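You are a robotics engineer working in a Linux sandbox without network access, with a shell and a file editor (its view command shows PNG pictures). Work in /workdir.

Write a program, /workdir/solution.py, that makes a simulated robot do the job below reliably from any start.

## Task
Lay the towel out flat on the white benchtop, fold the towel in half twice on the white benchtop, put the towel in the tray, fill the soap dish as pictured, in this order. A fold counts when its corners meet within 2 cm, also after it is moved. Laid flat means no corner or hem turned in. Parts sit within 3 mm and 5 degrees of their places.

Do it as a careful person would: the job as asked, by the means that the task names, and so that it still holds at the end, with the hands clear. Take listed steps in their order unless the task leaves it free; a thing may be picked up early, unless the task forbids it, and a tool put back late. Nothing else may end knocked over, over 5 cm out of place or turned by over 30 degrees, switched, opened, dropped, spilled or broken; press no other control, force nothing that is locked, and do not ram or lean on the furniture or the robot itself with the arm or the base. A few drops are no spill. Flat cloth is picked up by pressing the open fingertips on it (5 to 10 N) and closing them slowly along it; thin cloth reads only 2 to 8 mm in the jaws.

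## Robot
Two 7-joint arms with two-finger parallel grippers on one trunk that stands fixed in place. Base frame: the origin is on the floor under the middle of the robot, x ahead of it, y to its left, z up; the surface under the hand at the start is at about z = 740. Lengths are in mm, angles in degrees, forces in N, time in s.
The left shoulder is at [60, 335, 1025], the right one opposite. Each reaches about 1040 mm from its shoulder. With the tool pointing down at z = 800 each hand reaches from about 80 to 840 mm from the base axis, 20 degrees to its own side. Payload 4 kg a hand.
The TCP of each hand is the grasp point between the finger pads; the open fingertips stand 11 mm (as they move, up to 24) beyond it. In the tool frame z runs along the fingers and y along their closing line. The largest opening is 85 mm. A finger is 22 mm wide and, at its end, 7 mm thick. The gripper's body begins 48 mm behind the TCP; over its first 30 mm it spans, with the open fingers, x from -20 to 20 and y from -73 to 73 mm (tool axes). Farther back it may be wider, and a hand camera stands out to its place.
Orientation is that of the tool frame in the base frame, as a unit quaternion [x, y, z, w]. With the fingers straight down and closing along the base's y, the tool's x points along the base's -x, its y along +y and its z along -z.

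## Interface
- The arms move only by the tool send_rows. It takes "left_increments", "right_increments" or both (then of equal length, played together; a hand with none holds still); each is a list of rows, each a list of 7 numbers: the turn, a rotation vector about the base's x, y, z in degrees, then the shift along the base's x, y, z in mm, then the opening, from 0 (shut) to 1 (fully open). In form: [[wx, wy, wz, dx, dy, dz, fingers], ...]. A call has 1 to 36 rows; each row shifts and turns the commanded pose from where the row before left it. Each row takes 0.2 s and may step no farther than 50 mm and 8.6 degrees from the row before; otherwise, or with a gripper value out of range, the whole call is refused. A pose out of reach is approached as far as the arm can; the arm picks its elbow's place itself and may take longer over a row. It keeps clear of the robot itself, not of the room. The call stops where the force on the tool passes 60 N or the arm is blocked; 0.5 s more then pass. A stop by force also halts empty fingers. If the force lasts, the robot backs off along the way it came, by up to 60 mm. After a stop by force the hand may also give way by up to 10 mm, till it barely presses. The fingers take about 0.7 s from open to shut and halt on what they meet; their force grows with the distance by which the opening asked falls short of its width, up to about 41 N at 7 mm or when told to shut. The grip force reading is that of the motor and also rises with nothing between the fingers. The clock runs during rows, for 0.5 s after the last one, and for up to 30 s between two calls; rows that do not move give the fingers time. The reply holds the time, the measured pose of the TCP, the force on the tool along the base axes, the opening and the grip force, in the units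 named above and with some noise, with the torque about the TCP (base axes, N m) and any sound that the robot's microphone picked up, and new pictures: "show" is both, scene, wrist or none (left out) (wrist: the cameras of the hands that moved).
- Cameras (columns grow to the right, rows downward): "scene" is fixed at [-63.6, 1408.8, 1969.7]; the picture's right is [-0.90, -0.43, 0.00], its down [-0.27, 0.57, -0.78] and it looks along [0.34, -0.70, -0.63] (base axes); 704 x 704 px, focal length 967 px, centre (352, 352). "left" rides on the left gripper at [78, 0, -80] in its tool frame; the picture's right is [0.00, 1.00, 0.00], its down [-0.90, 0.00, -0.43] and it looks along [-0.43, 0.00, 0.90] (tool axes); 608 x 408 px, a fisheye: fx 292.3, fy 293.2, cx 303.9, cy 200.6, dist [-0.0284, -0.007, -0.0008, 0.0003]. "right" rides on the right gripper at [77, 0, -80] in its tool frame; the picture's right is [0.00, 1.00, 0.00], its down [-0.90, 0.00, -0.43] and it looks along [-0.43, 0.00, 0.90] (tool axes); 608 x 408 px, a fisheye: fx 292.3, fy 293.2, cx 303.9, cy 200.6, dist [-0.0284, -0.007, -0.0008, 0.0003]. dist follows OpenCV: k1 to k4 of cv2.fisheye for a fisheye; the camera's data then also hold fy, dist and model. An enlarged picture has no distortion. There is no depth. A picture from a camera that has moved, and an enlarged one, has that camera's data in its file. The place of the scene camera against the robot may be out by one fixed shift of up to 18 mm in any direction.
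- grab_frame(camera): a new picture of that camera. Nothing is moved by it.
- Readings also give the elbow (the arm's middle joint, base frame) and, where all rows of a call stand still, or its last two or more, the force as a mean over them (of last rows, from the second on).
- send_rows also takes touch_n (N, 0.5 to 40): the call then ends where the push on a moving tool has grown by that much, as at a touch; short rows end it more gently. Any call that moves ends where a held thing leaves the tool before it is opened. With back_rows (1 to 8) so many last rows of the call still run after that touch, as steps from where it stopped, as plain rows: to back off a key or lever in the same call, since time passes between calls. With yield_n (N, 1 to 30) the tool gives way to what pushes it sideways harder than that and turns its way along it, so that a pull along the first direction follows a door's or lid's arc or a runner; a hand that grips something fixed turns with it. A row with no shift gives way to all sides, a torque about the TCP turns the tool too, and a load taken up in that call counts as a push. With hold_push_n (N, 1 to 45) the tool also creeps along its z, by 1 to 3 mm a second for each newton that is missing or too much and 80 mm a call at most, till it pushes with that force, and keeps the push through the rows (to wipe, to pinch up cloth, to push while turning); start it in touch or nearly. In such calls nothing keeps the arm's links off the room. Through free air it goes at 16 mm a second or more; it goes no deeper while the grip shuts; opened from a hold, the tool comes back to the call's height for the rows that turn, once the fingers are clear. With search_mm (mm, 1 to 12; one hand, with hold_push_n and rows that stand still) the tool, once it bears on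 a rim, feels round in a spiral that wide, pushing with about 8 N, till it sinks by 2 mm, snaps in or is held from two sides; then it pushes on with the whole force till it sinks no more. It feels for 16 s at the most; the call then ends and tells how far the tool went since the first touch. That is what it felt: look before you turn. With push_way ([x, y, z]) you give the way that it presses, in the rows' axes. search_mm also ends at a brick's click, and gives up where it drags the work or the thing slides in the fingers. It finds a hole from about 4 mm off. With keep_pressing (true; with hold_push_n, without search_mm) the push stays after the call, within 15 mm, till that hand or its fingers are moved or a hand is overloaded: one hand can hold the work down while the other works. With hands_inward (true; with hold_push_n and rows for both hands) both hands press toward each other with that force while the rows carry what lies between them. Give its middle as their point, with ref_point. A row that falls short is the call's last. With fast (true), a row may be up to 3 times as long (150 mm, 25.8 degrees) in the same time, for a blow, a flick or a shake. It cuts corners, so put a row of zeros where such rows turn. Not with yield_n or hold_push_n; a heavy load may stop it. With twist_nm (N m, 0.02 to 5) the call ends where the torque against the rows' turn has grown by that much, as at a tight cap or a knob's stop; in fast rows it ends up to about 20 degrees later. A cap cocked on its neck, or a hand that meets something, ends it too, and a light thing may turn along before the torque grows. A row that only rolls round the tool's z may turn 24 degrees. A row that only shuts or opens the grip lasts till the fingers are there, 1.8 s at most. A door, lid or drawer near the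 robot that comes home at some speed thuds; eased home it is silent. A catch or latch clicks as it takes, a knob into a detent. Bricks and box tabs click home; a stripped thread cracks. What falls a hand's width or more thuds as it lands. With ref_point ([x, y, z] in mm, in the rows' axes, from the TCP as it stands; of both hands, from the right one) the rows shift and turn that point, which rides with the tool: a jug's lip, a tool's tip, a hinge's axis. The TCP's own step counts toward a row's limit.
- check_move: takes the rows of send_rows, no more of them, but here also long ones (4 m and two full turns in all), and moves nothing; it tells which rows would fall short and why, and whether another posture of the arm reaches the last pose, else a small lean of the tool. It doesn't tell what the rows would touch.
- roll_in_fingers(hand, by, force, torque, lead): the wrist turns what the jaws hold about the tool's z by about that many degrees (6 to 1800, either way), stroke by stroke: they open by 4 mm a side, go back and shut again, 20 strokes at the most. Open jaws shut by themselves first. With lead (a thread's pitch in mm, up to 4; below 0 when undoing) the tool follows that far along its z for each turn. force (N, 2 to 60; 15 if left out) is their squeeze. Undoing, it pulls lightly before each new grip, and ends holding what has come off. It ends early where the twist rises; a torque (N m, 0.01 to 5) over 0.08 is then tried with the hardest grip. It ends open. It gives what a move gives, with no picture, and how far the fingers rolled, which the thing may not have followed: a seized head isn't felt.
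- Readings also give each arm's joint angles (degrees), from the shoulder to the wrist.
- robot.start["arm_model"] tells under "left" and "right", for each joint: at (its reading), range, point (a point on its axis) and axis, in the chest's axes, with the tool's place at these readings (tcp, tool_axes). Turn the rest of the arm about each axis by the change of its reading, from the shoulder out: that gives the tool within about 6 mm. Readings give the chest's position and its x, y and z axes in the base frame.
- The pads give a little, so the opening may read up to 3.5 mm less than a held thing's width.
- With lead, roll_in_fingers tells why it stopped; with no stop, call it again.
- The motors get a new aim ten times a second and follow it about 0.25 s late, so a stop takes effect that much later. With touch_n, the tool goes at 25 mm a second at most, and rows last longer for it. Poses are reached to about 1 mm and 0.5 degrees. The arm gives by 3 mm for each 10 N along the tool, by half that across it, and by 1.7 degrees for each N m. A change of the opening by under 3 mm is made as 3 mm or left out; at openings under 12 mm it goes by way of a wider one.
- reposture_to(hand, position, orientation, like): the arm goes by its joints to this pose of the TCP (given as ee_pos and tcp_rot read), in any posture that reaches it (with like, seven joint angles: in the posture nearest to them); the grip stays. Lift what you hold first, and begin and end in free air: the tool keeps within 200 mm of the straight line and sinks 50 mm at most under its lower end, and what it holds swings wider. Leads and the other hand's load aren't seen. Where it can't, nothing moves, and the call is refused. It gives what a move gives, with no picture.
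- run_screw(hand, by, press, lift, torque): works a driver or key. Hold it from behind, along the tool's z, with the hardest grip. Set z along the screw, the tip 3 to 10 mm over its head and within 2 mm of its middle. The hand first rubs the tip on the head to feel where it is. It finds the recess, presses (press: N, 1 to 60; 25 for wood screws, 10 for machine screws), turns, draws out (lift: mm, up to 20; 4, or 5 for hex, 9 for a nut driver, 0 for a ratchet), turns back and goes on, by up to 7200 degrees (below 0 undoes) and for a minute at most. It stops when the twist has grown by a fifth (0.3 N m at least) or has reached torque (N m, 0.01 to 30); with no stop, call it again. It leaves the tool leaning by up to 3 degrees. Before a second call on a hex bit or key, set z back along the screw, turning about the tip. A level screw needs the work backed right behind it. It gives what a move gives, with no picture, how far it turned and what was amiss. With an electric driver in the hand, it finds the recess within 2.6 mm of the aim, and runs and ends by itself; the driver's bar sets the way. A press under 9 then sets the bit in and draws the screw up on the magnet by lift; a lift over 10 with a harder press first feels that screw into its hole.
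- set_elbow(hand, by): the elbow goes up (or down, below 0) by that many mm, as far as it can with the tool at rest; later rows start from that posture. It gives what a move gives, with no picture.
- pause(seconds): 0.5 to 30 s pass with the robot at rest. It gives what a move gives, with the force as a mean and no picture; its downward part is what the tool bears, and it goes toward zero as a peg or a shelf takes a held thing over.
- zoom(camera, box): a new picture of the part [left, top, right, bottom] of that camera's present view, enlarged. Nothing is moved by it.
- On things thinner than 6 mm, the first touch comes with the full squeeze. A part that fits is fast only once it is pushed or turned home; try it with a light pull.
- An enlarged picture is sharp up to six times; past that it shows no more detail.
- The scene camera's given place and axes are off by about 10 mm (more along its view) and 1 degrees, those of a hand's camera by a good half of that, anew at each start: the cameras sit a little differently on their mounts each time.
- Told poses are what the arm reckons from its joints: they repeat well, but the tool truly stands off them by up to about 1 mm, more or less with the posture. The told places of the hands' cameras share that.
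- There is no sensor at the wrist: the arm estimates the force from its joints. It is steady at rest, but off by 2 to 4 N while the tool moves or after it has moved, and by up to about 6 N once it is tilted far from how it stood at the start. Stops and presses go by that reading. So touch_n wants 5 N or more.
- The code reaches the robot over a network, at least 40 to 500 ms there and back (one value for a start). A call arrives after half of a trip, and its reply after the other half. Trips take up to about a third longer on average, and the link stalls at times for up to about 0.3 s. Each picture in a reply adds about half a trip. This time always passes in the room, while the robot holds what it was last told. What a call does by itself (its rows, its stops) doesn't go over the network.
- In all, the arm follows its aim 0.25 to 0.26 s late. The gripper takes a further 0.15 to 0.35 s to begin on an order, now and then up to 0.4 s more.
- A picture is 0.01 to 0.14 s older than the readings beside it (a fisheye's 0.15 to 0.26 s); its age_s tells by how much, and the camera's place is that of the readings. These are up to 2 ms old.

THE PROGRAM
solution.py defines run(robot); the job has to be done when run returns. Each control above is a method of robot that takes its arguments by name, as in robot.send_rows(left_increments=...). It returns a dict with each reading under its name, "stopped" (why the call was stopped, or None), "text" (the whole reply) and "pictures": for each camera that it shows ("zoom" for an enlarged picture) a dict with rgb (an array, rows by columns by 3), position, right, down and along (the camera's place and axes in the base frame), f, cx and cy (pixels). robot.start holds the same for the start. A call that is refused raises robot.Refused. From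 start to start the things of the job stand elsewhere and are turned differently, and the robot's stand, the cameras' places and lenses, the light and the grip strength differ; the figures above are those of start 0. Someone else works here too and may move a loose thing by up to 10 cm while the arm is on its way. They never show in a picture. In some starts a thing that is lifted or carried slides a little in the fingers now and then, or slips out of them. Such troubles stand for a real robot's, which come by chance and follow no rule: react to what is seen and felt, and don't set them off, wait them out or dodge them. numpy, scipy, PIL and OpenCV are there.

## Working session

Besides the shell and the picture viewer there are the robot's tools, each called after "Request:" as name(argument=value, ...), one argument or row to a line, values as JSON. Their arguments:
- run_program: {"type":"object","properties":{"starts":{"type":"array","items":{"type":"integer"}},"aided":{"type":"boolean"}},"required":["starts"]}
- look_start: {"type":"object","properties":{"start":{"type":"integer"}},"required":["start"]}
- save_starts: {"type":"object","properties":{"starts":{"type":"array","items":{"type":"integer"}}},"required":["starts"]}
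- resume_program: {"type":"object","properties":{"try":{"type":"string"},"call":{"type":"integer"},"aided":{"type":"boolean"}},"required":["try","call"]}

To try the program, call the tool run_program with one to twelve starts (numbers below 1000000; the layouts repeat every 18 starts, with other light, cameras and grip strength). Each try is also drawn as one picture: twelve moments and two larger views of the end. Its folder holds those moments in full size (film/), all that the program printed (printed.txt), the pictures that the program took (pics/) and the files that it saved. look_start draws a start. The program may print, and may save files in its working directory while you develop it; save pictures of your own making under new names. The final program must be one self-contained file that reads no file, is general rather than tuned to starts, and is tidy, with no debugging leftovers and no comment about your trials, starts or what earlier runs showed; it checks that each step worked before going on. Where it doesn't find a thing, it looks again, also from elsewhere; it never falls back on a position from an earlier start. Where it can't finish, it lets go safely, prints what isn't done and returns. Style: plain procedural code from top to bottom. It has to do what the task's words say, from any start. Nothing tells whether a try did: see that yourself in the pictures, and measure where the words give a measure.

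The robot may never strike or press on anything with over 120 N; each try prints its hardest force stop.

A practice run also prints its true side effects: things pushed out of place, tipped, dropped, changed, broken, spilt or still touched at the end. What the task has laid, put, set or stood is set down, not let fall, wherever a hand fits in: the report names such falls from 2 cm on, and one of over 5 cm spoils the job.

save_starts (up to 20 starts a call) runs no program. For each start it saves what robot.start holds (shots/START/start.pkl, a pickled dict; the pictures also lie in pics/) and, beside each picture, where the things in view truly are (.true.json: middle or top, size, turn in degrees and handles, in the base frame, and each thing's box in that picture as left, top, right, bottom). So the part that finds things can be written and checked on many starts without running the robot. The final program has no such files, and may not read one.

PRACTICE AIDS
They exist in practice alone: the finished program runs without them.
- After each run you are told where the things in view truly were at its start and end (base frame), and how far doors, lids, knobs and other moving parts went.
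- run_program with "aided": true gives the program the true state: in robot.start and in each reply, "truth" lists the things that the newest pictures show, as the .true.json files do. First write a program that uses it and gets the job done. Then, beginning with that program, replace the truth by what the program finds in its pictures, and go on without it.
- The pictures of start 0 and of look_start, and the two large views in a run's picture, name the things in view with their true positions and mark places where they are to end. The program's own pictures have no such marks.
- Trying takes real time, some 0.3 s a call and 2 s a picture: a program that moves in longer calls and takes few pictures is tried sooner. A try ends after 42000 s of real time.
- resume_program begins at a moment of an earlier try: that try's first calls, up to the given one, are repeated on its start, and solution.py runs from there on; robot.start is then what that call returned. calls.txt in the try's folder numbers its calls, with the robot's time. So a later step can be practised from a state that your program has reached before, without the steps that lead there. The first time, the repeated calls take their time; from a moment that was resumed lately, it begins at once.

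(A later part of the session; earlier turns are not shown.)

Request:
run_program(
  starts=[48,49,50,51,52,53,54,55,56,57,58,59],
  aided=true,
)

```text
start 48: the program crashed; ended at 265 s after 204 calls; force stops 0; side effects: none; picture: runs/058_start48/film.png
truly, at the start (base frame, mm): towel middle [452.0, -37.0, 761.0], its own corners [[543.0, 3.0, 743.0], [472.0, -132.0, 743.0], [492.0, -114.0, 763.0], [430.0, 74.0, 743.0]], 27% lying open; white benchtop top [700.0, -40.0, 740.0], turned -90.0 degrees; wash tray top [616.0, 239.0, 746.0], turned -107.0 degrees; soap dish middle [565.0, -353.0, 765.0], turned -92.0 degrees; drain grid middle [417.0, -297.0, 746.0], turned 141.0 degrees; loofah pad middle [659.0, -331.0, 745.0], turned 152.0 degrees; round soap middle [528.0, -477.0, 748.0], turned -157.0 degrees; dish lid middle [723.0, -461.0, 754.0], turned 82.0 degrees; tray middle [616.0, 239.0, 754.0], turned -107.0 degrees; turmeric carton middle [450.0, -715.0, 749.0], turned -82.0 degrees; peel carton middle [550.0, -710.0, 749.0], turned -100.0 degrees; rosewater carton middle [640.0, -715.0, 749.0], turned -86.0 degrees
truly, at the end (base frame, mm): towel middle [452.0, -37.0, 761.0], its own corners [[543.0, 3.0, 743.0], [472.0, -132.0, 743.0], [492.0, -114.0, 763.0], [430.0, 74.0, 743.0]], 27% lying open; white benchtop top [700.0, -40.0, 740.0], turned -90.0 degrees; wash tray top [616.0, 239.0, 746.0], turned -107.0 degrees; soap dish middle [565.0, -353.0, 765.0], turned -92.0 degrees; drain grid middle [565.0, -352.0, 751.0], turned 140.0 degrees; loofah pad middle [564.0, -351.0, 762.0], turned 154.0 degrees; round soap middle [563.0, -354.0, 775.0], turned -157.0 degrees; dish lid middle [723.0, -461.0, 754.0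], turned 82.0 degrees; peel carton middle [550.0, -710.0, 749.0], turned -100.0 degrees; turmeric carton middle [450.0, -715.0, 749.0], turned -82.0 degrees; rosewater carton middle [640.0, -715.0, 749.0], turned -86.0 degrees
truly, parts that move: gift box left front ear turns from 90 (shut) to 0 (open) degrees: -0 at the start, -0 to -0 on the way, -0 at the end; gift box left side turns from 90 (shut) to 0 (open) degrees: -0 at the start, -0 to -0 on the way, -0 at the end; gift box left back ear turns from 90 (shut) to 0 (open) degrees: 0 at the start, 0 to 0 on the way, 0 at the end; gift box front wall turns from 90 (shut) to 0 (open) degrees: -0 at the start, -0 to -0 on the way, -0 at the end; gift box left lid wing turns from 90 (shut) to 0 (open) degrees: 0 at the start, 0 to 0 on the way, 0 at the end
Traceback (most recent call last):
  File "solution.py", line 1673, in run
    try: real_run(Spy(robot))
         ~~~~~~~~^^^^^^^^^^^^
  File "solution.py", line 1542, in run
    fit_part(name)
    ~~~~~~~~^^^^^^
  File "solution.py", line 1661, in fit_part
    if name == 'lid': raise RuntimeError('end of the experiment')
                      ^^^^^^^^^^^^^^^^^^^^^^^^^^^^^^^^^^^^^^^^^^^
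RuntimeError: end of the experiment

start 49: the program crashed; ended at 278 s after 220 calls; force stops 0; side effects: none; picture: runs/058_start49/film.png
truly, at the start (base frame, mm): towel middle [513.0, -47.0, 761.0], its own corners [[615.0, -44.0, 743.0], [506.0, -147.0, 743.0], [466.0, -180.0, 783.0], [536.0, 63.0, 744.0]], 30% lying open; white benchtop top [700.0, -40.0, 740.0], turned -90.0 degrees; wash tray top [541.0, 256.0, 746.0], turned -120.0 degrees; soap dish middle [438.0, -444.0, 765.0], turned -171.0 degrees; drain grid middle [431.0, -280.0, 746.0], turned 147.0 degrees; loofah pad middle [658.0, -409.0, 745.0], turned -170.0 degrees; round soap middle [576.0, -505.0, 748.0], turned -55.0 degrees; dish lid middle [569.0, -374.0, 754.0], turned -171.0 degrees
truly, at the end (base frame, mm): towel middle [513.0, -47.0, 761.0], its own corners [[615.0, -44.0, 743.0], [506.0, -147.0, 743.0], [466.0, -180.0, 783.0], [536.0, 63.0, 744.0]], 30% lying open; white benchtop top [700.0, -40.0, 740.0], turned -90.0 degrees; wash tray top [541.0, 256.0, 746.0], turned -120.0 degrees; soap dish middle [439.0, -444.0, 765.0], turned -170.0 degrees; drain grid middle [439.0, -445.0, 751.0], turned 151.0 degrees; loofah pad middle [439.0, -445.0, 762.0], turned -173.0 degrees; round soap middle [437.0, -446.0, 775.0], turned -55.0 degrees; dish lid middle [569.0, -374.0, 754.0], turned -171.0 degrees; turmeric carton middle [450.0, -715.0, 749.0], turned -82.0 degrees; peel carton middle [550.0, -710.0, 749.0], turned -100.0 degrees; rosewater carton middle [640.0, -715.0, 749.0], turned -86.0 degrees; gift box left front ear middle [440.0, -845.0, 741.0], turned to -0.0 degrees (shut 90.0, open 0.0)
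truly, parts that move: gift box left front ear turns from 90 (shut) to 0 (open) degrees: -0 at the start, -0 to -0 on the way, -0 at the end; gift box left side turns from 90 (shut) to 0 (open) degrees: -0 at the start, -0 to -0 on the way, -0 at the end; gift box left back ear turns from 90 (shut) to 0 (open) degrees: 0 at the start, 0 to 0 on the way, 0 at the end; gift box front wall turns from 90 (shut) to 0 (open) degrees: -0 at the start, -0 to -0 on the way, -0 at the end; gift box wall top turns from 90 (shut) to 0 (open) degrees: -0 at the start, -0 to -0 on the way, -0 at the end; gift box left lid wing turns from 90 (shut) to 0 (open) degrees: 0 at the start, 0 to 0 on the way, 0 at the end
Traceback (most recent call last):
  File "solution.py", line 1673, in run
    try: real_run(Spy(robot))
         ~~~~~~~~^^^^^^^^^^^^
  File "solution.py", line 1542, in run
    fit_part(name)
    ~~~~~~~~^^^^^^
  File "solution.py", line 1661, in fit_part
    if name == 'lid': raise RuntimeError('end of the experiment')
                      ^^^^^^^^^^^^^^^^^^^^^^^^^^^^^^^^^^^^^^^^^^^
RuntimeError: end of the experiment

start 50: the program crashed; ended at 306 s after 204 calls; force stops 0; side effects: none; picture: runs/058_start50/film.png
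truly, at the start (base frame, mm): towel middle [500.0, -15.0, 762.0], its own corners [[598.0, 1.0, 743.0], [500.0, -114.0, 743.0], [484.0, -141.0, 785.0], [499.0, 111.0, 743.0]], 30% lying open; white benchtop top [650.0, -90.0, 740.0], turned -90.0 degrees; wash tray top [566.0, 275.0, 746.0], turned -86.0 degrees; soap dish middle [521.0, -298.0, 765.0], turned 177.0 degrees; drain grid middle [405.0, -337.0, 746.0], turned -99.0 degrees; loofah pad middle [637.0, -530.0, 745.0], turned 81.0 degrees; round soap middle [374.0, -544.0, 748.0], turned 109.0 degrees; dish lid middle [542.0, -459.0, 754.0], turned 166.0 degrees; tray middle [566.0, 275.0, 754.0], turned -86.0 degrees; soap leaflet middle [776.0, -176.0, 873.0], turned -104.0 degrees
truly, at the end (base frame, mm): towel middle [500.0, -15.0, 762.0], its own corners [[598.0, 1.0, 743.0], [500.0, -114.0, 743.0], [484.0, -141.0, 785.0], [499.0, 111.0, 743.0]], 30% lying open; white benchtop top [650.0, -90.0, 740.0], turned -90.0 degrees; wash tray top [566.0, 275.0, 746.0], turned -86.0 degrees; soap dish middle [519.0, -298.0, 765.0], turned 177.0 degrees; drain grid middle [520.0, -298.0, 751.0], turned -96.0 degrees; loofah pad middle [521.0, -299.0, 762.0], turned 78.0 degrees; round soap middle [519.0, -299.0, 775.0], turned 102.0 degrees; dish lid middle [542.0, -459.0, 754.0], turned 166.0 degrees; soap leaflet middle [776.0, -176.0, 873.0], turned -104.0 degrees; cooler shelf middle [545.0, 705.0, 756.0], turned -90.0 degrees; shelf rest middle [545.0, 705.0, 746.0], turned -90.0 degrees; funnel middle [500.0, 785.0, 755.0], turned -90.0 degrees
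truly, parts that move: gift box left front ear turns from 90 (shut) to 0 (open) degrees: -0 at the start, -0 to -0 on the way, -0 at the end; gift box left side turns from 90 (shut) to 0 (open) degrees: -0 at the start, -0 to -0 on the way, -0 at the end; gift box inner wall turns from 90 (shut) to 0 (open) degrees: 0 at the start, 0 to 0 on the way, 0 at the end; gift box left back ear turns from 90 (shut) to 0 (open) degrees: 0 at the start, 0 to 0 on the way, 0 at the end; gift box left lid wing turns from 90 (shut) to 0 (open) degrees: 0 at the start, 0 to 0 on the way, 0 at the end
Traceback (most recent call last):
  File "solution.py", line 1673, in run
    try: real_run(Spy(robot))
         ~~~~~~~~^^^^^^^^^^^^
  File "solution.py", line 1542, in run
    fit_part(name)
    ~~~~~~~~^^^^^^
  File "solution.py", line 1661, in fit_part
    if name == 'lid': raise RuntimeError('end of the experiment')
                      ^^^^^^^^^^^^^^^^^^^^^^^^^^^^^^^^^^^^^^^^^^^
RuntimeError: end of the experiment

start 51: the program crashed; ended at 255 s after 204 calls; force stops 0; side effects: none; picture: runs/058_start51/film.png
truly, at the start (base frame, mm): towel middle [554.0, 134.0, 761.0], its own corners [[653.0, 125.0, 743.0], [525.0, 45.0, 743.0], [516.0, 17.0, 783.0], [592.0, 251.0, 744.0]], 29% lying open; white benchtop top [700.0, 110.0, 740.0], turned -90.0 degrees; wash tray top [516.0, 447.0, 746.0], turned -73.0 degrees; soap dish middle [429.0, -36.0, 765.0], turned -179.0 degrees; drain grid middle [559.0, -90.0, 746.0], turned -152.0 degrees; loofah pad middle [473.0, -346.0, 745.0], turned 175.0 degrees; round soap middle [388.0, -227.0, 748.0], turned 175.0 degrees; dish lid middle [573.0, -288.0, 754.0], turned 75.0 degrees; tray middle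 [516.0, 447.0, 754.0], turned -73.0 degrees; soap leaflet middle [887.0, -129.0, 873.0], turned -74.0 degrees
truly, at the end (base frame, mm): towel middle [554.0, 134.0, 761.0], its own corners [[653.0, 125.0, 743.0], [525.0, 45.0, 743.0], [516.0, 17.0, 783.0], [592.0, 251.0, 744.0]], 29% lying open; white benchtop top [700.0, 110.0, 740.0], turned -90.0 degrees; wash tray top [516.0, 447.0, 746.0], turned -73.0 degrees; soap dish middle [429.0, -36.0, 765.0], turned -179.0 degrees; drain grid middle [430.0, -35.0, 751.0], turned -152.0 degrees; loofah pad middle [430.0, -35.0, 762.0], turned 171.0 degrees; round soap middle [429.0, -38.0, 775.0], turned 173.0 degrees; dish lid middle [573.0, -288.0, 754.0], turned 75.0 degrees; tray middle [516.0, 447.0, 754.0], turned -73.0 degrees
truly, parts that move: gift box left front ear turns from 90 (shut) to 0 (open) degrees: -0 at the start, -0 to -0 on the way, -0 at the end; gift box left side turns from 90 (shut) to 0 (open) degrees: -0 at the start, -0 to -0 on the way, -0 at the end; gift box left back ear turns from 90 (shut) to 0 (open) degrees: 0 at the start, 0 to 0 on the way, 0 at the end; gift box left lid wing turns from 90 (shut) to 0 (open) degrees: 0 at the start, 0 to 0 on the way, 0 at the end
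solution.py:1657: RuntimeWarning: invalid value encountered in arccos
  log('NUDGE', name, 'v', variant, 'by', by, 'hit', hit, z, F, 'went', tip_of('right') - p0, S['reply']['right_ft_force'], 'lean', np.degrees(np.arccos(-pose('right')[1].apply([0, 0, 1])[2])))
Traceback (most recent call last):
  File "solution.py", line 1673, in run
    try: real_run(Spy(robot))
         ~~~~~~~~^^^^^^^^^^^^
  File "solution.py", line 1542, in run
    fit_part(name)
    ~~~~~~~~^^^^^^
  File "solution.py", line 1661, in fit_part
    if name == 'lid': raise RuntimeError('end of the experiment')
                      ^^^^^^^^^^^^^^^^^^^^^^^^^^^^^^^^^^^^^^^^^^^
RuntimeError: end of the experiment

start 52: the program crashed; ended at 338 s after 206 calls; force stops 0; side effects: none; picture: runs/058_start52/film.png
truly, at the start (base frame, mm): towel middle [355.0, 68.0, 762.0], its own corners [[437.0, 123.0, 743.0], [402.0, -24.0, 743.0], [411.0, -4.0, 760.0], [305.0, 181.0, 743.0]], 28% lying open; white benchtop top [600.0, 60.0, 740.0], turned -90.0 degrees; wash tray top [441.0, 365.0, 746.0], turned -66.0 degrees; soap dish middle [412.0, -161.0, 765.0], turned 91.0 degrees; drain grid middle [294.0, -119.0, 746.0], turned -5.0 degrees; loofah pad middle [546.0, -254.0, 745.0], turned -119.0 degrees; round soap middle [285.0, -390.0, 748.0], turned 116.0 degrees; dish lid middle [418.0, -336.0, 754.0], turned 129.0 degrees; tray middle [441.0, 365.0, 754.0], turned -66.0 degrees; peel carton middle [450.0, -610.0, 749.0], turned -100.0 degrees; rosewater carton middle [540.0, -615.0, 749.0], turned -86.0 degrees; soap leaflet middle [762.0, -140.0, 873.0], turned -75.0 degrees; turmeric carton middle [350.0, -615.0, 749.0], turned -82.0 degrees
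truly, at the end (base frame, mm): towel middle [355.0, 68.0, 762.0], its own corners [[437.0, 123.0, 743.0], [402.0, -24.0, 743.0], [411.0, -4.0, 760.0], [305.0, 181.0, 743.0]], 28% lying open; white benchtop top [600.0, 60.0, 740.0], turned -90.0 degrees; wash tray top [441.0, 365.0, 746.0], turned -66.0 degrees; soap dish middle [412.0, -161.0, 765.0], turned 91.0 degrees; drain grid middle [412.0, -160.0, 751.0], turned -6.0 degrees; loofah pad middle [413.0, -160.0, 762.0], turned -119.0 degrees; round soap middle [412.0, -161.0, 775.0], turned 117.0 degrees; dish lid middle [418.0, -336.0, 754.0], turned 129.0 degrees; tray middle [441.0, 365.0, 754.0], turned -66.0 degrees; soap leaflet middle [762.0, -140.0, 873.0], turned -75.0 degrees
truly, parts that move: gift box left front ear turns from 90 (shut) to 0 (open) degrees: -0 at the start, -0 to -0 on the way, -0 at the end; gift box left side turns from 90 (shut) to 0 (open) degrees: -0 at the start, -0 to -0 on the way, -0 at the end; gift box inner wall turns from 90 (shut) to 0 (open) degrees: 0 at the start, 0 to 0 on the way, 0 at the end; gift box wall top turns from 90 (shut) to 0 (open) degrees: -0 at the start, -0 to -0 on the way, -0 at the end; gift box left back ear turns from 90 (shut) to 0 (open) degrees: 0 at the start, 0 to 0 on the way, 0 at the end; gift box front wall turns from 90 (shut) to 0 (open) degrees: -0 at the start, -0 to -0 on the way, -0 at the end
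Traceback (most recent call last):
  File "solution.py", line 1673, in run
    try: real_run(Spy(robot))
         ~~~~~~~~^^^^^^^^^^^^
  File "solution.py", line 1542, in run
    fit_part(name)
    ~~~~~~~~^^^^^^
  File "solution.py", line 1661, in fit_part
    if name == 'lid': raise RuntimeError('end of the experiment')
                      ^^^^^^^^^^^^^^^^^^^^^^^^^^^^^^^^^^^^^^^^^^^
RuntimeError: end of the experiment

start 53: the program crashed; ended at 261 s after 204 calls; force stops 0; side effects: none; picture: runs/058_start53/film.png
truly, at the start (base frame, mm): towel middle [511.0, -21.0, 762.0], its own corners [[604.0, -2.0, 743.0], [508.0, -119.0, 743.0], [527.0, -109.0, 768.0], [504.0, 101.0, 743.0]], 27% lying open; white benchtop top [700.0, -40.0, 740.0], turned -90.0 degrees; wash tray top [556.0, 227.0, 746.0], turned -98.0 degrees; soap dish middle [552.0, -419.0, 765.0], turned 120.0 degrees; drain grid middle [394.0, -473.0, 746.0], turned 96.0 degrees; loofah pad middle [511.0, -222.0, 745.0], turned 170.0 degrees; round soap middle [435.0, -361.0, 748.0], turned 43.0 degrees; dish lid middle [703.0, -454.0, 754.0], turned 166.0 degrees; tray middle [556.0, 227.0, 754.0], turned -98.0 degrees; turmeric carton middle [450.0, -715.0, 749.0], turned -82.0 degrees; peel carton middle [550.0, -710.0, 749.0], turned -100.0 degrees
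truly, at the end (base frame, mm): towel middle [511.0, -21.0, 762.0], its own corners [[604.0, -2.0, 743.0], [508.0, -119.0, 743.0], [527.0, -109.0, 768.0], [504.0, 101.0, 743.0]], 27% lying open; white benchtop top [700.0, -40.0, 740.0], turned -90.0 degrees; wash tray top [556.0, 227.0, 746.0], turned -98.0 degrees; soap dish middle [553.0, -419.0, 765.0], turned 120.0 degrees; drain grid middle [553.0, -419.0, 751.0], turned 95.0 degrees; loofah pad middle [554.0, -420.0, 762.0], turned 169.0 degrees; round soap middle [551.0, -418.0, 775.0], turned 42.0 degrees; dish lid middle [703.0, -454.0, 754.0], turned 166.0 degrees; turmeric carton middle [450.0, -715.0, 749.0], turned -82.0 degrees; peel carton middle [550.0, -710.0, 749.0], turned -100.0 degrees; rosewater carton middle [640.0, -715.0, 749.0], turned -86.0 degrees; gift box left front ear middle [440.0, -844.0, 741.0], turned to -0.0 degrees (shut 90.0, open 0.0)
truly, parts that move: gift box left front ear turns from 90 (shut) to 0 (open) degrees: -0 at the start, -0 to -0 on the way, -0 at the end; gift box left side turns from 90 (shut) to 0 (open) degrees: -0 at the start, -0 to -0 on the way, -0 at the end; gift box left back ear turns from 90 (shut) to 0 (open) degrees: 0 at the start, 0 to 0 on the way, 0 at the end
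Traceback (most recent call last):
  File "solution.py", line 1673, in run
    try: real_run(Spy(robot))
         ~~~~~~~~^^^^^^^^^^^^
  File "solution.py", line 1542, in run
    fit_part(name)
    ~~~~~~~~^^^^^^
  File "solution.py", line 1661, in fit_part
    if name == 'lid': raise RuntimeError('end of the experiment')
                      ^^^^^^^^^^^^^^^^^^^^^^^^^^^^^^^^^^^^^^^^^^^
RuntimeError: end of the experiment

start 54: the program crashed; ended at 300 s after 204 calls; force stops 0; side effects: none; picture: runs/058_start54/film.png
truly, at the start (base frame, mm): towel middle [573.0, 41.0, 762.0], its own corners [[672.0, 36.0, 743.0], [551.0, -56.0, 743.0], [566.0, -57.0, 761.0], [598.0, 165.0, 743.0]], 28% lying open; white benchtop top [750.0, 60.0, 740.0], turned -90.0 degrees; wash tray top [683.0, 357.0, 746.0], turned -68.0 degrees; soap dish middle [700.0, -226.0, 765.0], turned -168.0 degrees; drain grid middle [556.0, -166.0, 746.0], turned -150.0 degrees; loofah pad middle [593.0, -311.0, 745.0], turned -32.0 degrees; round soap middle [602.0, -409.0, 748.0], turned -165.0 degrees; dish lid middle [429.0, -406.0, 754.0], turned 177.0 degrees; tray middle [683.0, 357.0, 754.0], turned -68.0 degrees
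truly, at the end (base frame, mm): towel middle [573.0, 41.0, 762.0], its own corners [[672.0, 36.0, 743.0], [551.0, -56.0, 743.0], [566.0, -57.0, 761.0], [598.0, 165.0, 743.0]], 28% lying open; white benchtop top [750.0, 60.0, 740.0], turned -90.0 degrees; wash tray top [683.0, 357.0, 746.0], turned -68.0 degrees; soap dish middle [700.0, -226.0, 765.0], turned -168.0 degrees; drain grid middle [701.0, -227.0, 751.0], turned -148.0 degrees; loofah pad middle [701.0, -225.0, 762.0], turned -32.0 degrees; round soap middle [700.0, -226.0, 775.0], turned -165.0 degrees; dish lid middle [429.0, -406.0, 754.0], turned 177.0 degrees; soap leaflet middle [916.0, -189.0, 873.0], turned -106.0 degrees; peel carton middle [600.0, -610.0, 749.0], turned -100.0 degrees; rosewater carton middle [690.0, -615.0, 749.0], turned -86.0 degrees; turmeric carton middle [500.0, -615.0, 749.0], turned -82.0 degrees
truly, parts that move: gift box left front ear turns from 90 (shut) to 0 (open) degrees: -0 at the start, -0 to -0 on the way, -0 at the end; gift box left side turns from 90 (shut) to 0 (open) degrees: -0 at the start, -0 to -0 on the way, -0 at the end; gift box left back ear turns from 90 (shut) to 0 (open) degrees: 0 at the start, 0 to 0 on the way, 0 at the end; gift box front wall turns from 90 (shut) to 0 (open) degrees: -0 at the start, -0 to -0 on the way, -0 at the end; gift box wall top turns from 90 (shut) to 0 (open) degrees: -0 at the start, -0 to -0 on the way, -0 at the end; gift box left lid wing turns from 90 (shut) to 0 (open) degrees: 0 at the start, 0 to 0 on the way, 0 at the end
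solution.py:1657: RuntimeWarning: invalid value encountered in arccos
  log('NUDGE', name, 'v', variant, 'by', by, 'hit', hit, z, F, 'went', tip_of('right') - p0, S['reply']['right_ft_force'], 'lean', np.degrees(np.arccos(-pose('right')[1].apply([0, 0, 1])[2])))
Traceback (most recent call last):
  File "solution.py", line 1673, in run
    try: real_run(Spy(robot))
         ~~~~~~~~^^^^^^^^^^^^
  File "solution.py", line 1542, in run
    fit_part(name)
    ~~~~~~~~^^^^^^
  File "solution.py", line 1661, in fit_part
    if name == 'lid': raise RuntimeError('end of the experiment')
                      ^^^^^^^^^^^^^^^^^^^^^^^^^^^^^^^^^^^^^^^^^^^
RuntimeError: end of the experiment

start 55: the program crashed; ended at 319 s after 218 calls; force stops 0; side effects: none; picture: runs/058_start55/film.png
truly, at the start (base frame, mm): towel middle [638.0, -118.0, 762.0], its own corners [[730.0, -81.0, 743.0], [652.0, -208.0, 743.0], [657.0, -240.0, 783.0], [617.0, 3.0, 743.0]], 29% lying open; white benchtop top [800.0, -90.0, 740.0], turned -90.0 degrees; wash tray top [644.0, 235.0, 746.0], turned -102.0 degrees; soap dish middle [564.0, -445.0, 765.0], turned 85.0 degrees; drain grid middle [585.0, -558.0, 746.0], turned 167.0 degrees; loofah pad middle [475.0, -479.0, 745.0], turned 103.0 degrees; round soap middle [538.0, -302.0, 748.0], turned -24.0 degrees; dish lid middle [702.0, -426.0, 754.0], turned -110.0 degrees; tray middle [644.0, 235.0, 754.0], turned -102.0 degrees
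truly, at the end (base frame, mm): towel middle [638.0, -118.0, 762.0], its own corners [[730.0, -81.0, 743.0], [652.0, -208.0, 743.0], [657.0, -240.0, 783.0], [617.0, 3.0, 743.0]], 29% lying open; white benchtop top [800.0, -90.0, 740.0], turned -90.0 degrees; wash tray top [644.0, 235.0, 746.0], turned -102.0 degrees; soap dish middle [565.0, -445.0, 765.0], turned 85.0 degrees; drain grid middle [565.0, -445.0, 751.0], turned 163.0 degrees; loofah pad middle [564.0, -445.0, 762.0], turned 100.0 degrees; round soap middle [564.0, -445.0, 775.0], turned -24.0 degrees; dish lid middle [702.0, -426.0, 754.0], turned -110.0 degrees; turmeric carton middle [550.0, -765.0, 749.0], turned -82.0 degrees; peel carton middle [650.0, -760.0, 749.0], turned -100.0 degrees; rosewater carton middle [740.0, -765.0, 749.0], turned -86.0 degrees
truly, parts that move: gift box left front ear turns from 90 (shut) to 0 (open) degrees: -0 at the start, -0 to -0 on the way, -0 at the end; gift box left side turns from 90 (shut) to 0 (open) degrees: -0 at the start, -0 to -0 on the way, -0 at the end; gift box left back ear turns from 90 (shut) to 0 (open) degrees: 0 at the start, 0 to 0 on the way, 0 at the end; gift box left lid wing turns from 90 (shut) to 0 (open) degrees: 0 at the start, 0 to 0 on the way, 0 at the end; gift box front wall turns from 90 (shut) to 0 (open) degrees: -0 at the start, -0 to -0 on the way, -0 at the end
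Traceback (most recent call last):
  File "solution.py", line 1673, in run
    try: real_run(Spy(robot))
         ~~~~~~~~^^^^^^^^^^^^
  File "solution.py", line 1542, in run
    fit_part(name)
    ~~~~~~~~^^^^^^
  File "solution.py", line 1661, in fit_part
    if name == 'lid': raise RuntimeError('end of the experiment')
                      ^^^^^^^^^^^^^^^^^^^^^^^^^^^^^^^^^^^^^^^^^^^
RuntimeError: end of the experiment

start 56: the program crashed; ended at 249 s after 204 calls; force stops 0; side effects: none; picture: runs/058_start56/film.png
truly, at the start (base frame, mm): towel middle [572.0, -6.0, 761.0], its own corners [[667.0, 21.0, 743.0], [579.0, -104.0, 743.0], [599.0, -100.0, 763.0], [563.0, 114.0, 743.0]], 28% lying open; white benchtop top [700.0, -40.0, 740.0], turned -90.0 degrees; wash tray top [537.0, 276.0, 746.0], turned -67.0 degrees; soap dish middle [557.0, -476.0, 765.0], turned -8.0 degrees; drain grid middle [571.0, -345.0, 746.0], turned -15.0 degrees; loofah pad middle [706.0, -421.0, 745.0], turned 107.0 degrees; round soap middle [469.0, -370.0, 748.0], turned -76.0 degrees; dish lid middle [672.0, -212.0, 754.0], turned -82.0 degrees; tray middle [537.0, 276.0, 754.0], turned -67.0 degrees; peel carton middle [550.0, -710.0, 749.0], turned -100.0 degrees; turmeric carton middle [450.0, -715.0, 749.0], turned -82.0 degrees
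truly, at the end (base frame, mm): towel middle [572.0, -6.0, 761.0], its own corners [[667.0, 21.0, 743.0], [579.0, -104.0, 743.0], [599.0, -100.0, 763.0], [563.0, 114.0, 743.0]], 28% lying open; white benchtop top [700.0, -40.0, 740.0], turned -90.0 degrees; wash tray top [537.0, 276.0, 746.0], turned -67.0 degrees; soap dish middle [558.0, -476.0, 765.0], turned -7.0 degrees; drain grid middle [558.0, -475.0, 751.0], turned -17.0 degrees; loofah pad middle [558.0, -475.0, 762.0], turned 103.0 degrees; round soap middle [557.0, -475.0, 775.0], turned -77.0 degrees; dish lid middle [672.0, -212.0, 754.0], turned -82.0 degrees; turmeric carton middle [450.0, -715.0, 749.0], turned -82.0 degrees; peel carton middle [550.0, -710.0, 749.0], turned -100.0 degrees; rosewater carton middle [640.0, -715.0, 749.0], turned -86.0 degrees; gift box left front ear middle [440.0, -845.0, 741.0], turned to -0.0 degrees (shut 90.0, open 0.0); gift box left side middle [540.0, -844.0, 741.0], turned to -0.0 degrees (shut 90.0, open 0.0); gift box left back ear middle [638.0, -845.0, 741.0], turned to 0.0 degrees (shut 90.0, open 0.0)
truly, parts that move: gift box left front ear turns from 90 (shut) to 0 (open) degrees: -0 at the start, -0 to -0 on the way, -0 at the end; gift box left side turns from 90 (shut) to 0 (open) degrees: -0 at the start, -0 to -0 on the way, -0 at the end; gift box left back ear turns from 90 (shut) to 0 (open) degrees: 0 at the start, 0 to 0 on the way, 0 at the end; gift box left lid wing turns from 90 (shut) to 0 (open) degrees: 0 at the start, 0 to 0 on the way, 0 at the end
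Traceback (most recent call last):
  File "solution.py", line 1673, in run
    try: real_run(Spy(robot))
         ~~~~~~~~^^^^^^^^^^^^
  File "solution.py", line 1542, in run
    fit_part(name)
    ~~~~~~~~^^^^^^
  File "solution.py", line 1661, in fit_part
    if name == 'lid': raise RuntimeError('end of the experiment')
                      ^^^^^^^^^^^^^^^^^^^^^^^^^^^^^^^^^^^^^^^^^^^
RuntimeError: end of the experiment

start 57: the program crashed; ended at 296 s after 220 calls; force stops 0; side effects: none; picture: runs/058_start57/film.png
truly, at the start (base frame, mm): towel middle [570.0, 2.0, 762.0], its own corners [[670.0, 7.0, 743.0], [555.0, -94.0, 743.0], [570.0, -96.0, 765.0], [581.0, 116.0, 776.0]], 27% lying open; white benchtop top [750.0, -40.0, 740.0], turned -90.0 degrees; wash tray top [676.0, 229.0, 746.0], turned -82.0 degrees; soap dish middle [560.0, -292.0, 765.0], turned -167.0 degrees; drain grid middle [466.0, -234.0, 746.0], turned 11.0 degrees; loofah pad middle [623.0, -460.0, 745.0], turned -80.0 degrees; round soap middle [726.0, -305.0, 748.0], turned 103.0 degrees; dish lid middle [454.0, -419.0, 754.0], turned -148.0 degrees; tray middle [676.0, 229.0, 754.0], turned -82.0 degrees; turmeric carton middle [500.0, -715.0, 749.0], turned -82.0 degrees
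truly, at the end (base frame, mm): towel middle [570.0, 2.0, 762.0], its own corners [[670.0, 7.0, 743.0], [555.0, -94.0, 743.0], [570.0, -96.0, 765.0], [581.0, 116.0, 776.0]], 27% lying open; white benchtop top [750.0, -40.0, 740.0], turned -90.0 degrees; wash tray top [676.0, 229.0, 746.0], turned -82.0 degrees; soap dish middle [560.0, -292.0, 765.0], turned -166.0 degrees; drain grid middle [560.0, -293.0, 751.0], turned 12.0 degrees; loofah pad middle [560.0, -294.0, 762.0], turned -78.0 degrees; round soap middle [559.0, -292.0, 775.0], turned 103.0 degrees; dish lid middle [454.0, -419.0, 754.0], turned -148.0 degrees; turmeric carton middle [500.0, -715.0, 749.0], turned -82.0 degrees
truly, parts that move: gift box left side turns from 90 (shut) to 0 (open) degrees: -0 at the start, -0 to -0 on the way, -0 at the end; gift box left front ear turns from 90 (shut) to 0 (open) degrees: -0 at the start, -0 to -0 on the way, -0 at the end; gift box left back ear turns from 90 (shut) to 0 (open) degrees: 0 at the start, 0 to 0 on the way, 0 at the end; gift box left lid wing turns from 90 (shut) to 0 (open) degrees: 0 at the start, 0 to 0 on the way, 0 at the end
Traceback (most recent call last):
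  File "solution.py", line 1673, in run
    try: real_run(Spy(robot))
         ~~~~~~~~^^^^^^^^^^^^
  File "solution.py", line 1542, in run
    fit_part(name)
    ~~~~~~~~^^^^^^
  File "solution.py", line 1661, in fit_part
    if name == 'lid': raise RuntimeError('end of the experiment')
                      ^^^^^^^^^^^^^^^^^^^^^^^^^^^^^^^^^^^^^^^^^^^
RuntimeError: end of the experiment

start 58: the program crashed; ended at 323 s after 234 calls; force stops 0; side effects: none; picture: runs/058_start58/film.png
truly, at the start (base frame, mm): towel middle [469.0, 37.0, 762.0], its own corners [[564.0, 60.0, 743.0], [471.0, -60.0, 743.0], [497.0, -56.0, 761.0], [462.0, 155.0, 743.0]], 27% lying open; white benchtop top [650.0, 10.0, 740.0], turned -90.0 degrees; wash tray top [570.0, 315.0, 746.0], turned -97.0 degrees; soap dish middle [462.0, -431.0, 765.0], turned -179.0 degrees; drain grid middle [423.0, -299.0, 746.0], turned -110.0 degrees; loofah pad middle [412.0, -194.0, 745.0], turned -118.0 degrees; round soap middle [337.0, -400.0, 748.0], turned -180.0 degrees; dish lid middle [516.0, -206.0, 754.0], turned -80.0 degrees; peel carton middle [500.0, -660.0, 749.0], turned -100.0 degrees; tray middle [570.0, 315.0, 754.0], turned -97.0 degrees; turmeric carton middle [400.0, -665.0, 749.0], turned -82.0 degrees; rosewater carton middle [590.0, -665.0, 749.0], turned -86.0 degrees; soap leaflet middle [764.0, -229.0, 873.0], turned -107.0 degrees
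truly, at the end (base frame, mm): towel middle [469.0, 37.0, 762.0], its own corners [[564.0, 60.0, 743.0], [471.0, -60.0, 743.0], [497.0, -56.0, 761.0], [462.0, 155.0, 743.0]], 27% lying open; white benchtop top [650.0, 10.0, 740.0], turned -90.0 degrees; wash tray top [570.0, 315.0, 746.0], turned -97.0 degrees; soap dish middle [462.0, -431.0, 765.0], turned -179.0 degrees; drain grid middle [463.0, -432.0, 751.0], turned -90.0 degrees; loofah pad middle [464.0, -431.0, 762.0], turned -115.0 degrees; round soap middle [462.0, -431.0, 775.0], turned -174.0 degrees; dish lid middle [516.0, -206.0, 754.0], turned -80.0 degrees; turmeric carton middle [400.0, -665.0, 749.0], turned -82.0 degrees; peel carton middle [500.0, -660.0, 749.0], turned -100.0 degrees; rosewater carton middle [590.0, -665.0, 749.0], turned -86.0 degrees; gift box left front ear middle [390.0, -795.0, 741.0], turned to -0.0 degrees (shut 90.0, open 0.0); gift box left side middle [490.0, -794.0, 741.0], turned to -0.0 degrees (shut 90.0, open 0.0); soap leaflet middle [764.0, -229.0, 873.0], turned -107.0 degrees; gift box left back ear middle [588.0, -795.0, 741.0], turned to 0.0 degrees (shut 90.0, open 0.0)
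truly, parts that move: gift box left front ear turns from 90 (shut) to 0 (open) degrees: -0 at the start, -0 to -0 on the way, -0 at the end; gift box left side turns from 90 (shut) to 0 (open) degrees: -0 at the start, -0 to -0 on the way, -0 at the end; gift box left back ear turns from 90 (shut) to 0 (open) degrees: 0 at the start, 0 to 0 on the way, 0 at the end; gift box left lid wing turns from 90 (shut) to 0 (open) degrees: 0 at the start, 0 to 0 on the way, 0 at the end
Traceback (most recent call last):
  File "solution.py", line 1673, in run
    try: real_run(Spy(robot))
         ~~~~~~~~^^^^^^^^^^^^
  File "solution.py", line 1542, in run
    fit_part(name)
    ~~~~~~~~^^^^^^
  File "solution.py", line 1661, in fit_part
    if name == 'lid': raise RuntimeError('end of the experiment')
                      ^^^^^^^^^^^^^^^^^^^^^^^^^^^^^^^^^^^^^^^^^^^
RuntimeError: end of the experiment

start 59: the program crashed; ended at 319 s after 204 calls; force stops 0; side effects: none; picture: runs/058_start59/film.png
truly, at the start (base frame, mm): towel middle [444.0, 3.0, 761.0], its own corners [[529.0, 51.0, 743.0], [480.0, -93.0, 743.0], [486.0, -85.0, 765.0], [405.0, 118.0, 743.0]], 28% lying open; white benchtop top [600.0, -40.0, 740.0], turned -90.0 degrees; wash tray top [413.0, 274.0, 746.0], turned -105.0 degrees; soap dish middle [549.0, -282.0, 765.0], turned 89.0 degrees; drain grid middle [359.0, -417.0, 746.0], turned 43.0 degrees; loofah pad middle [379.0, -517.0, 745.0], turned 179.0 degrees; round soap middle [430.0, -201.0, 748.0], turned -87.0 degrees; dish lid middle [588.0, -427.0, 754.0], turned 133.0 degrees; peel carton middle [450.0, -710.0, 749.0], turned -100.0 degrees; rosewater carton middle [540.0, -715.0, 749.0], turned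 -86.0 degrees; turmeric carton middle [350.0, -715.0, 749.0], turned -82.0 degrees; soap leaflet middle [785.0, -239.0, 873.0], turned -83.0 degrees; tray middle [413.0, 274.0, 754.0], turned -105.0 degrees
truly, at the end (base frame, mm): towel middle [444.0, 3.0, 761.0], its own corners [[529.0, 51.0, 743.0], [480.0, -93.0, 743.0], [486.0, -85.0, 765.0], [405.0, 118.0, 743.0]], 28% lying open; white benchtop top [600.0, -40.0, 740.0], turned -90.0 degrees; wash tray top [413.0, 274.0, 746.0], turned -105.0 degrees; soap dish middle [548.0, -282.0, 765.0], turned 89.0 degrees; drain grid middle [549.0, -283.0, 751.0], turned 45.0 degrees; loofah pad middle [549.0, -283.0, 762.0], turned 176.0 degrees; round soap middle [547.0, -282.0, 775.0], turned -87.0 degrees; dish lid middle [588.0, -427.0, 754.0], turned 133.0 degrees; soap leaflet middle [785.0, -239.0, 873.0], turned -83.0 degrees; cooler shelf middle [495.0, 755.0, 756.0], turned -90.0 degrees; shelf rest middle [495.0, 755.0, 746.0], turned -90.0 degrees; peel carton middle [450.0, -710.0, 749.0], turned -100.0 degrees
truly, parts that move: gift box left side turns from 90 (shut) to 0 (open) degrees: -0 at the start, -0 to -0 on the way, -0 at the end; gift box left front ear turns from 90 (shut) to 0 (open) degrees: -0 at the start, -0 to -0 on the way, -0 at the end; gift box left back ear turns from 90 (shut) to 0 (open) degrees: 0 at the start, 0 to 0 on the way, 0 at the end; gift box left lid wing turns from 90 (shut) to 0 (open) degrees: 0 at the start, 0 to 0 on the way, 0 at the end
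solution.py:1657: RuntimeWarning: invalid value encountered in arccos
  log('NUDGE', name, 'v', variant, 'by', by, 'hit', hit, z, F, 'went', tip_of('right') - p0, S['reply']['right_ft_force'], 'lean', np.degrees(np.arccos(-pose('right')[1].apply([0, 0, 1])[2])))
Traceback (most recent call last):
  File "solution.py", line 1673, in run
    try: real_run(Spy(robot))
         ~~~~~~~~^^^^^^^^^^^^
  File "solution.py", line 1542, in run
    fit_part(name)
    ~~~~~~~~^^^^^^
  File "solution.py", line 1661, in fit_part
    if name == 'lid': raise RuntimeError('end of the experiment')
                      ^^^^^^^^^^^^^^^^^^^^^^^^^^^^^^^^^^^^^^^^^^^
RuntimeError: end of the experiment
```

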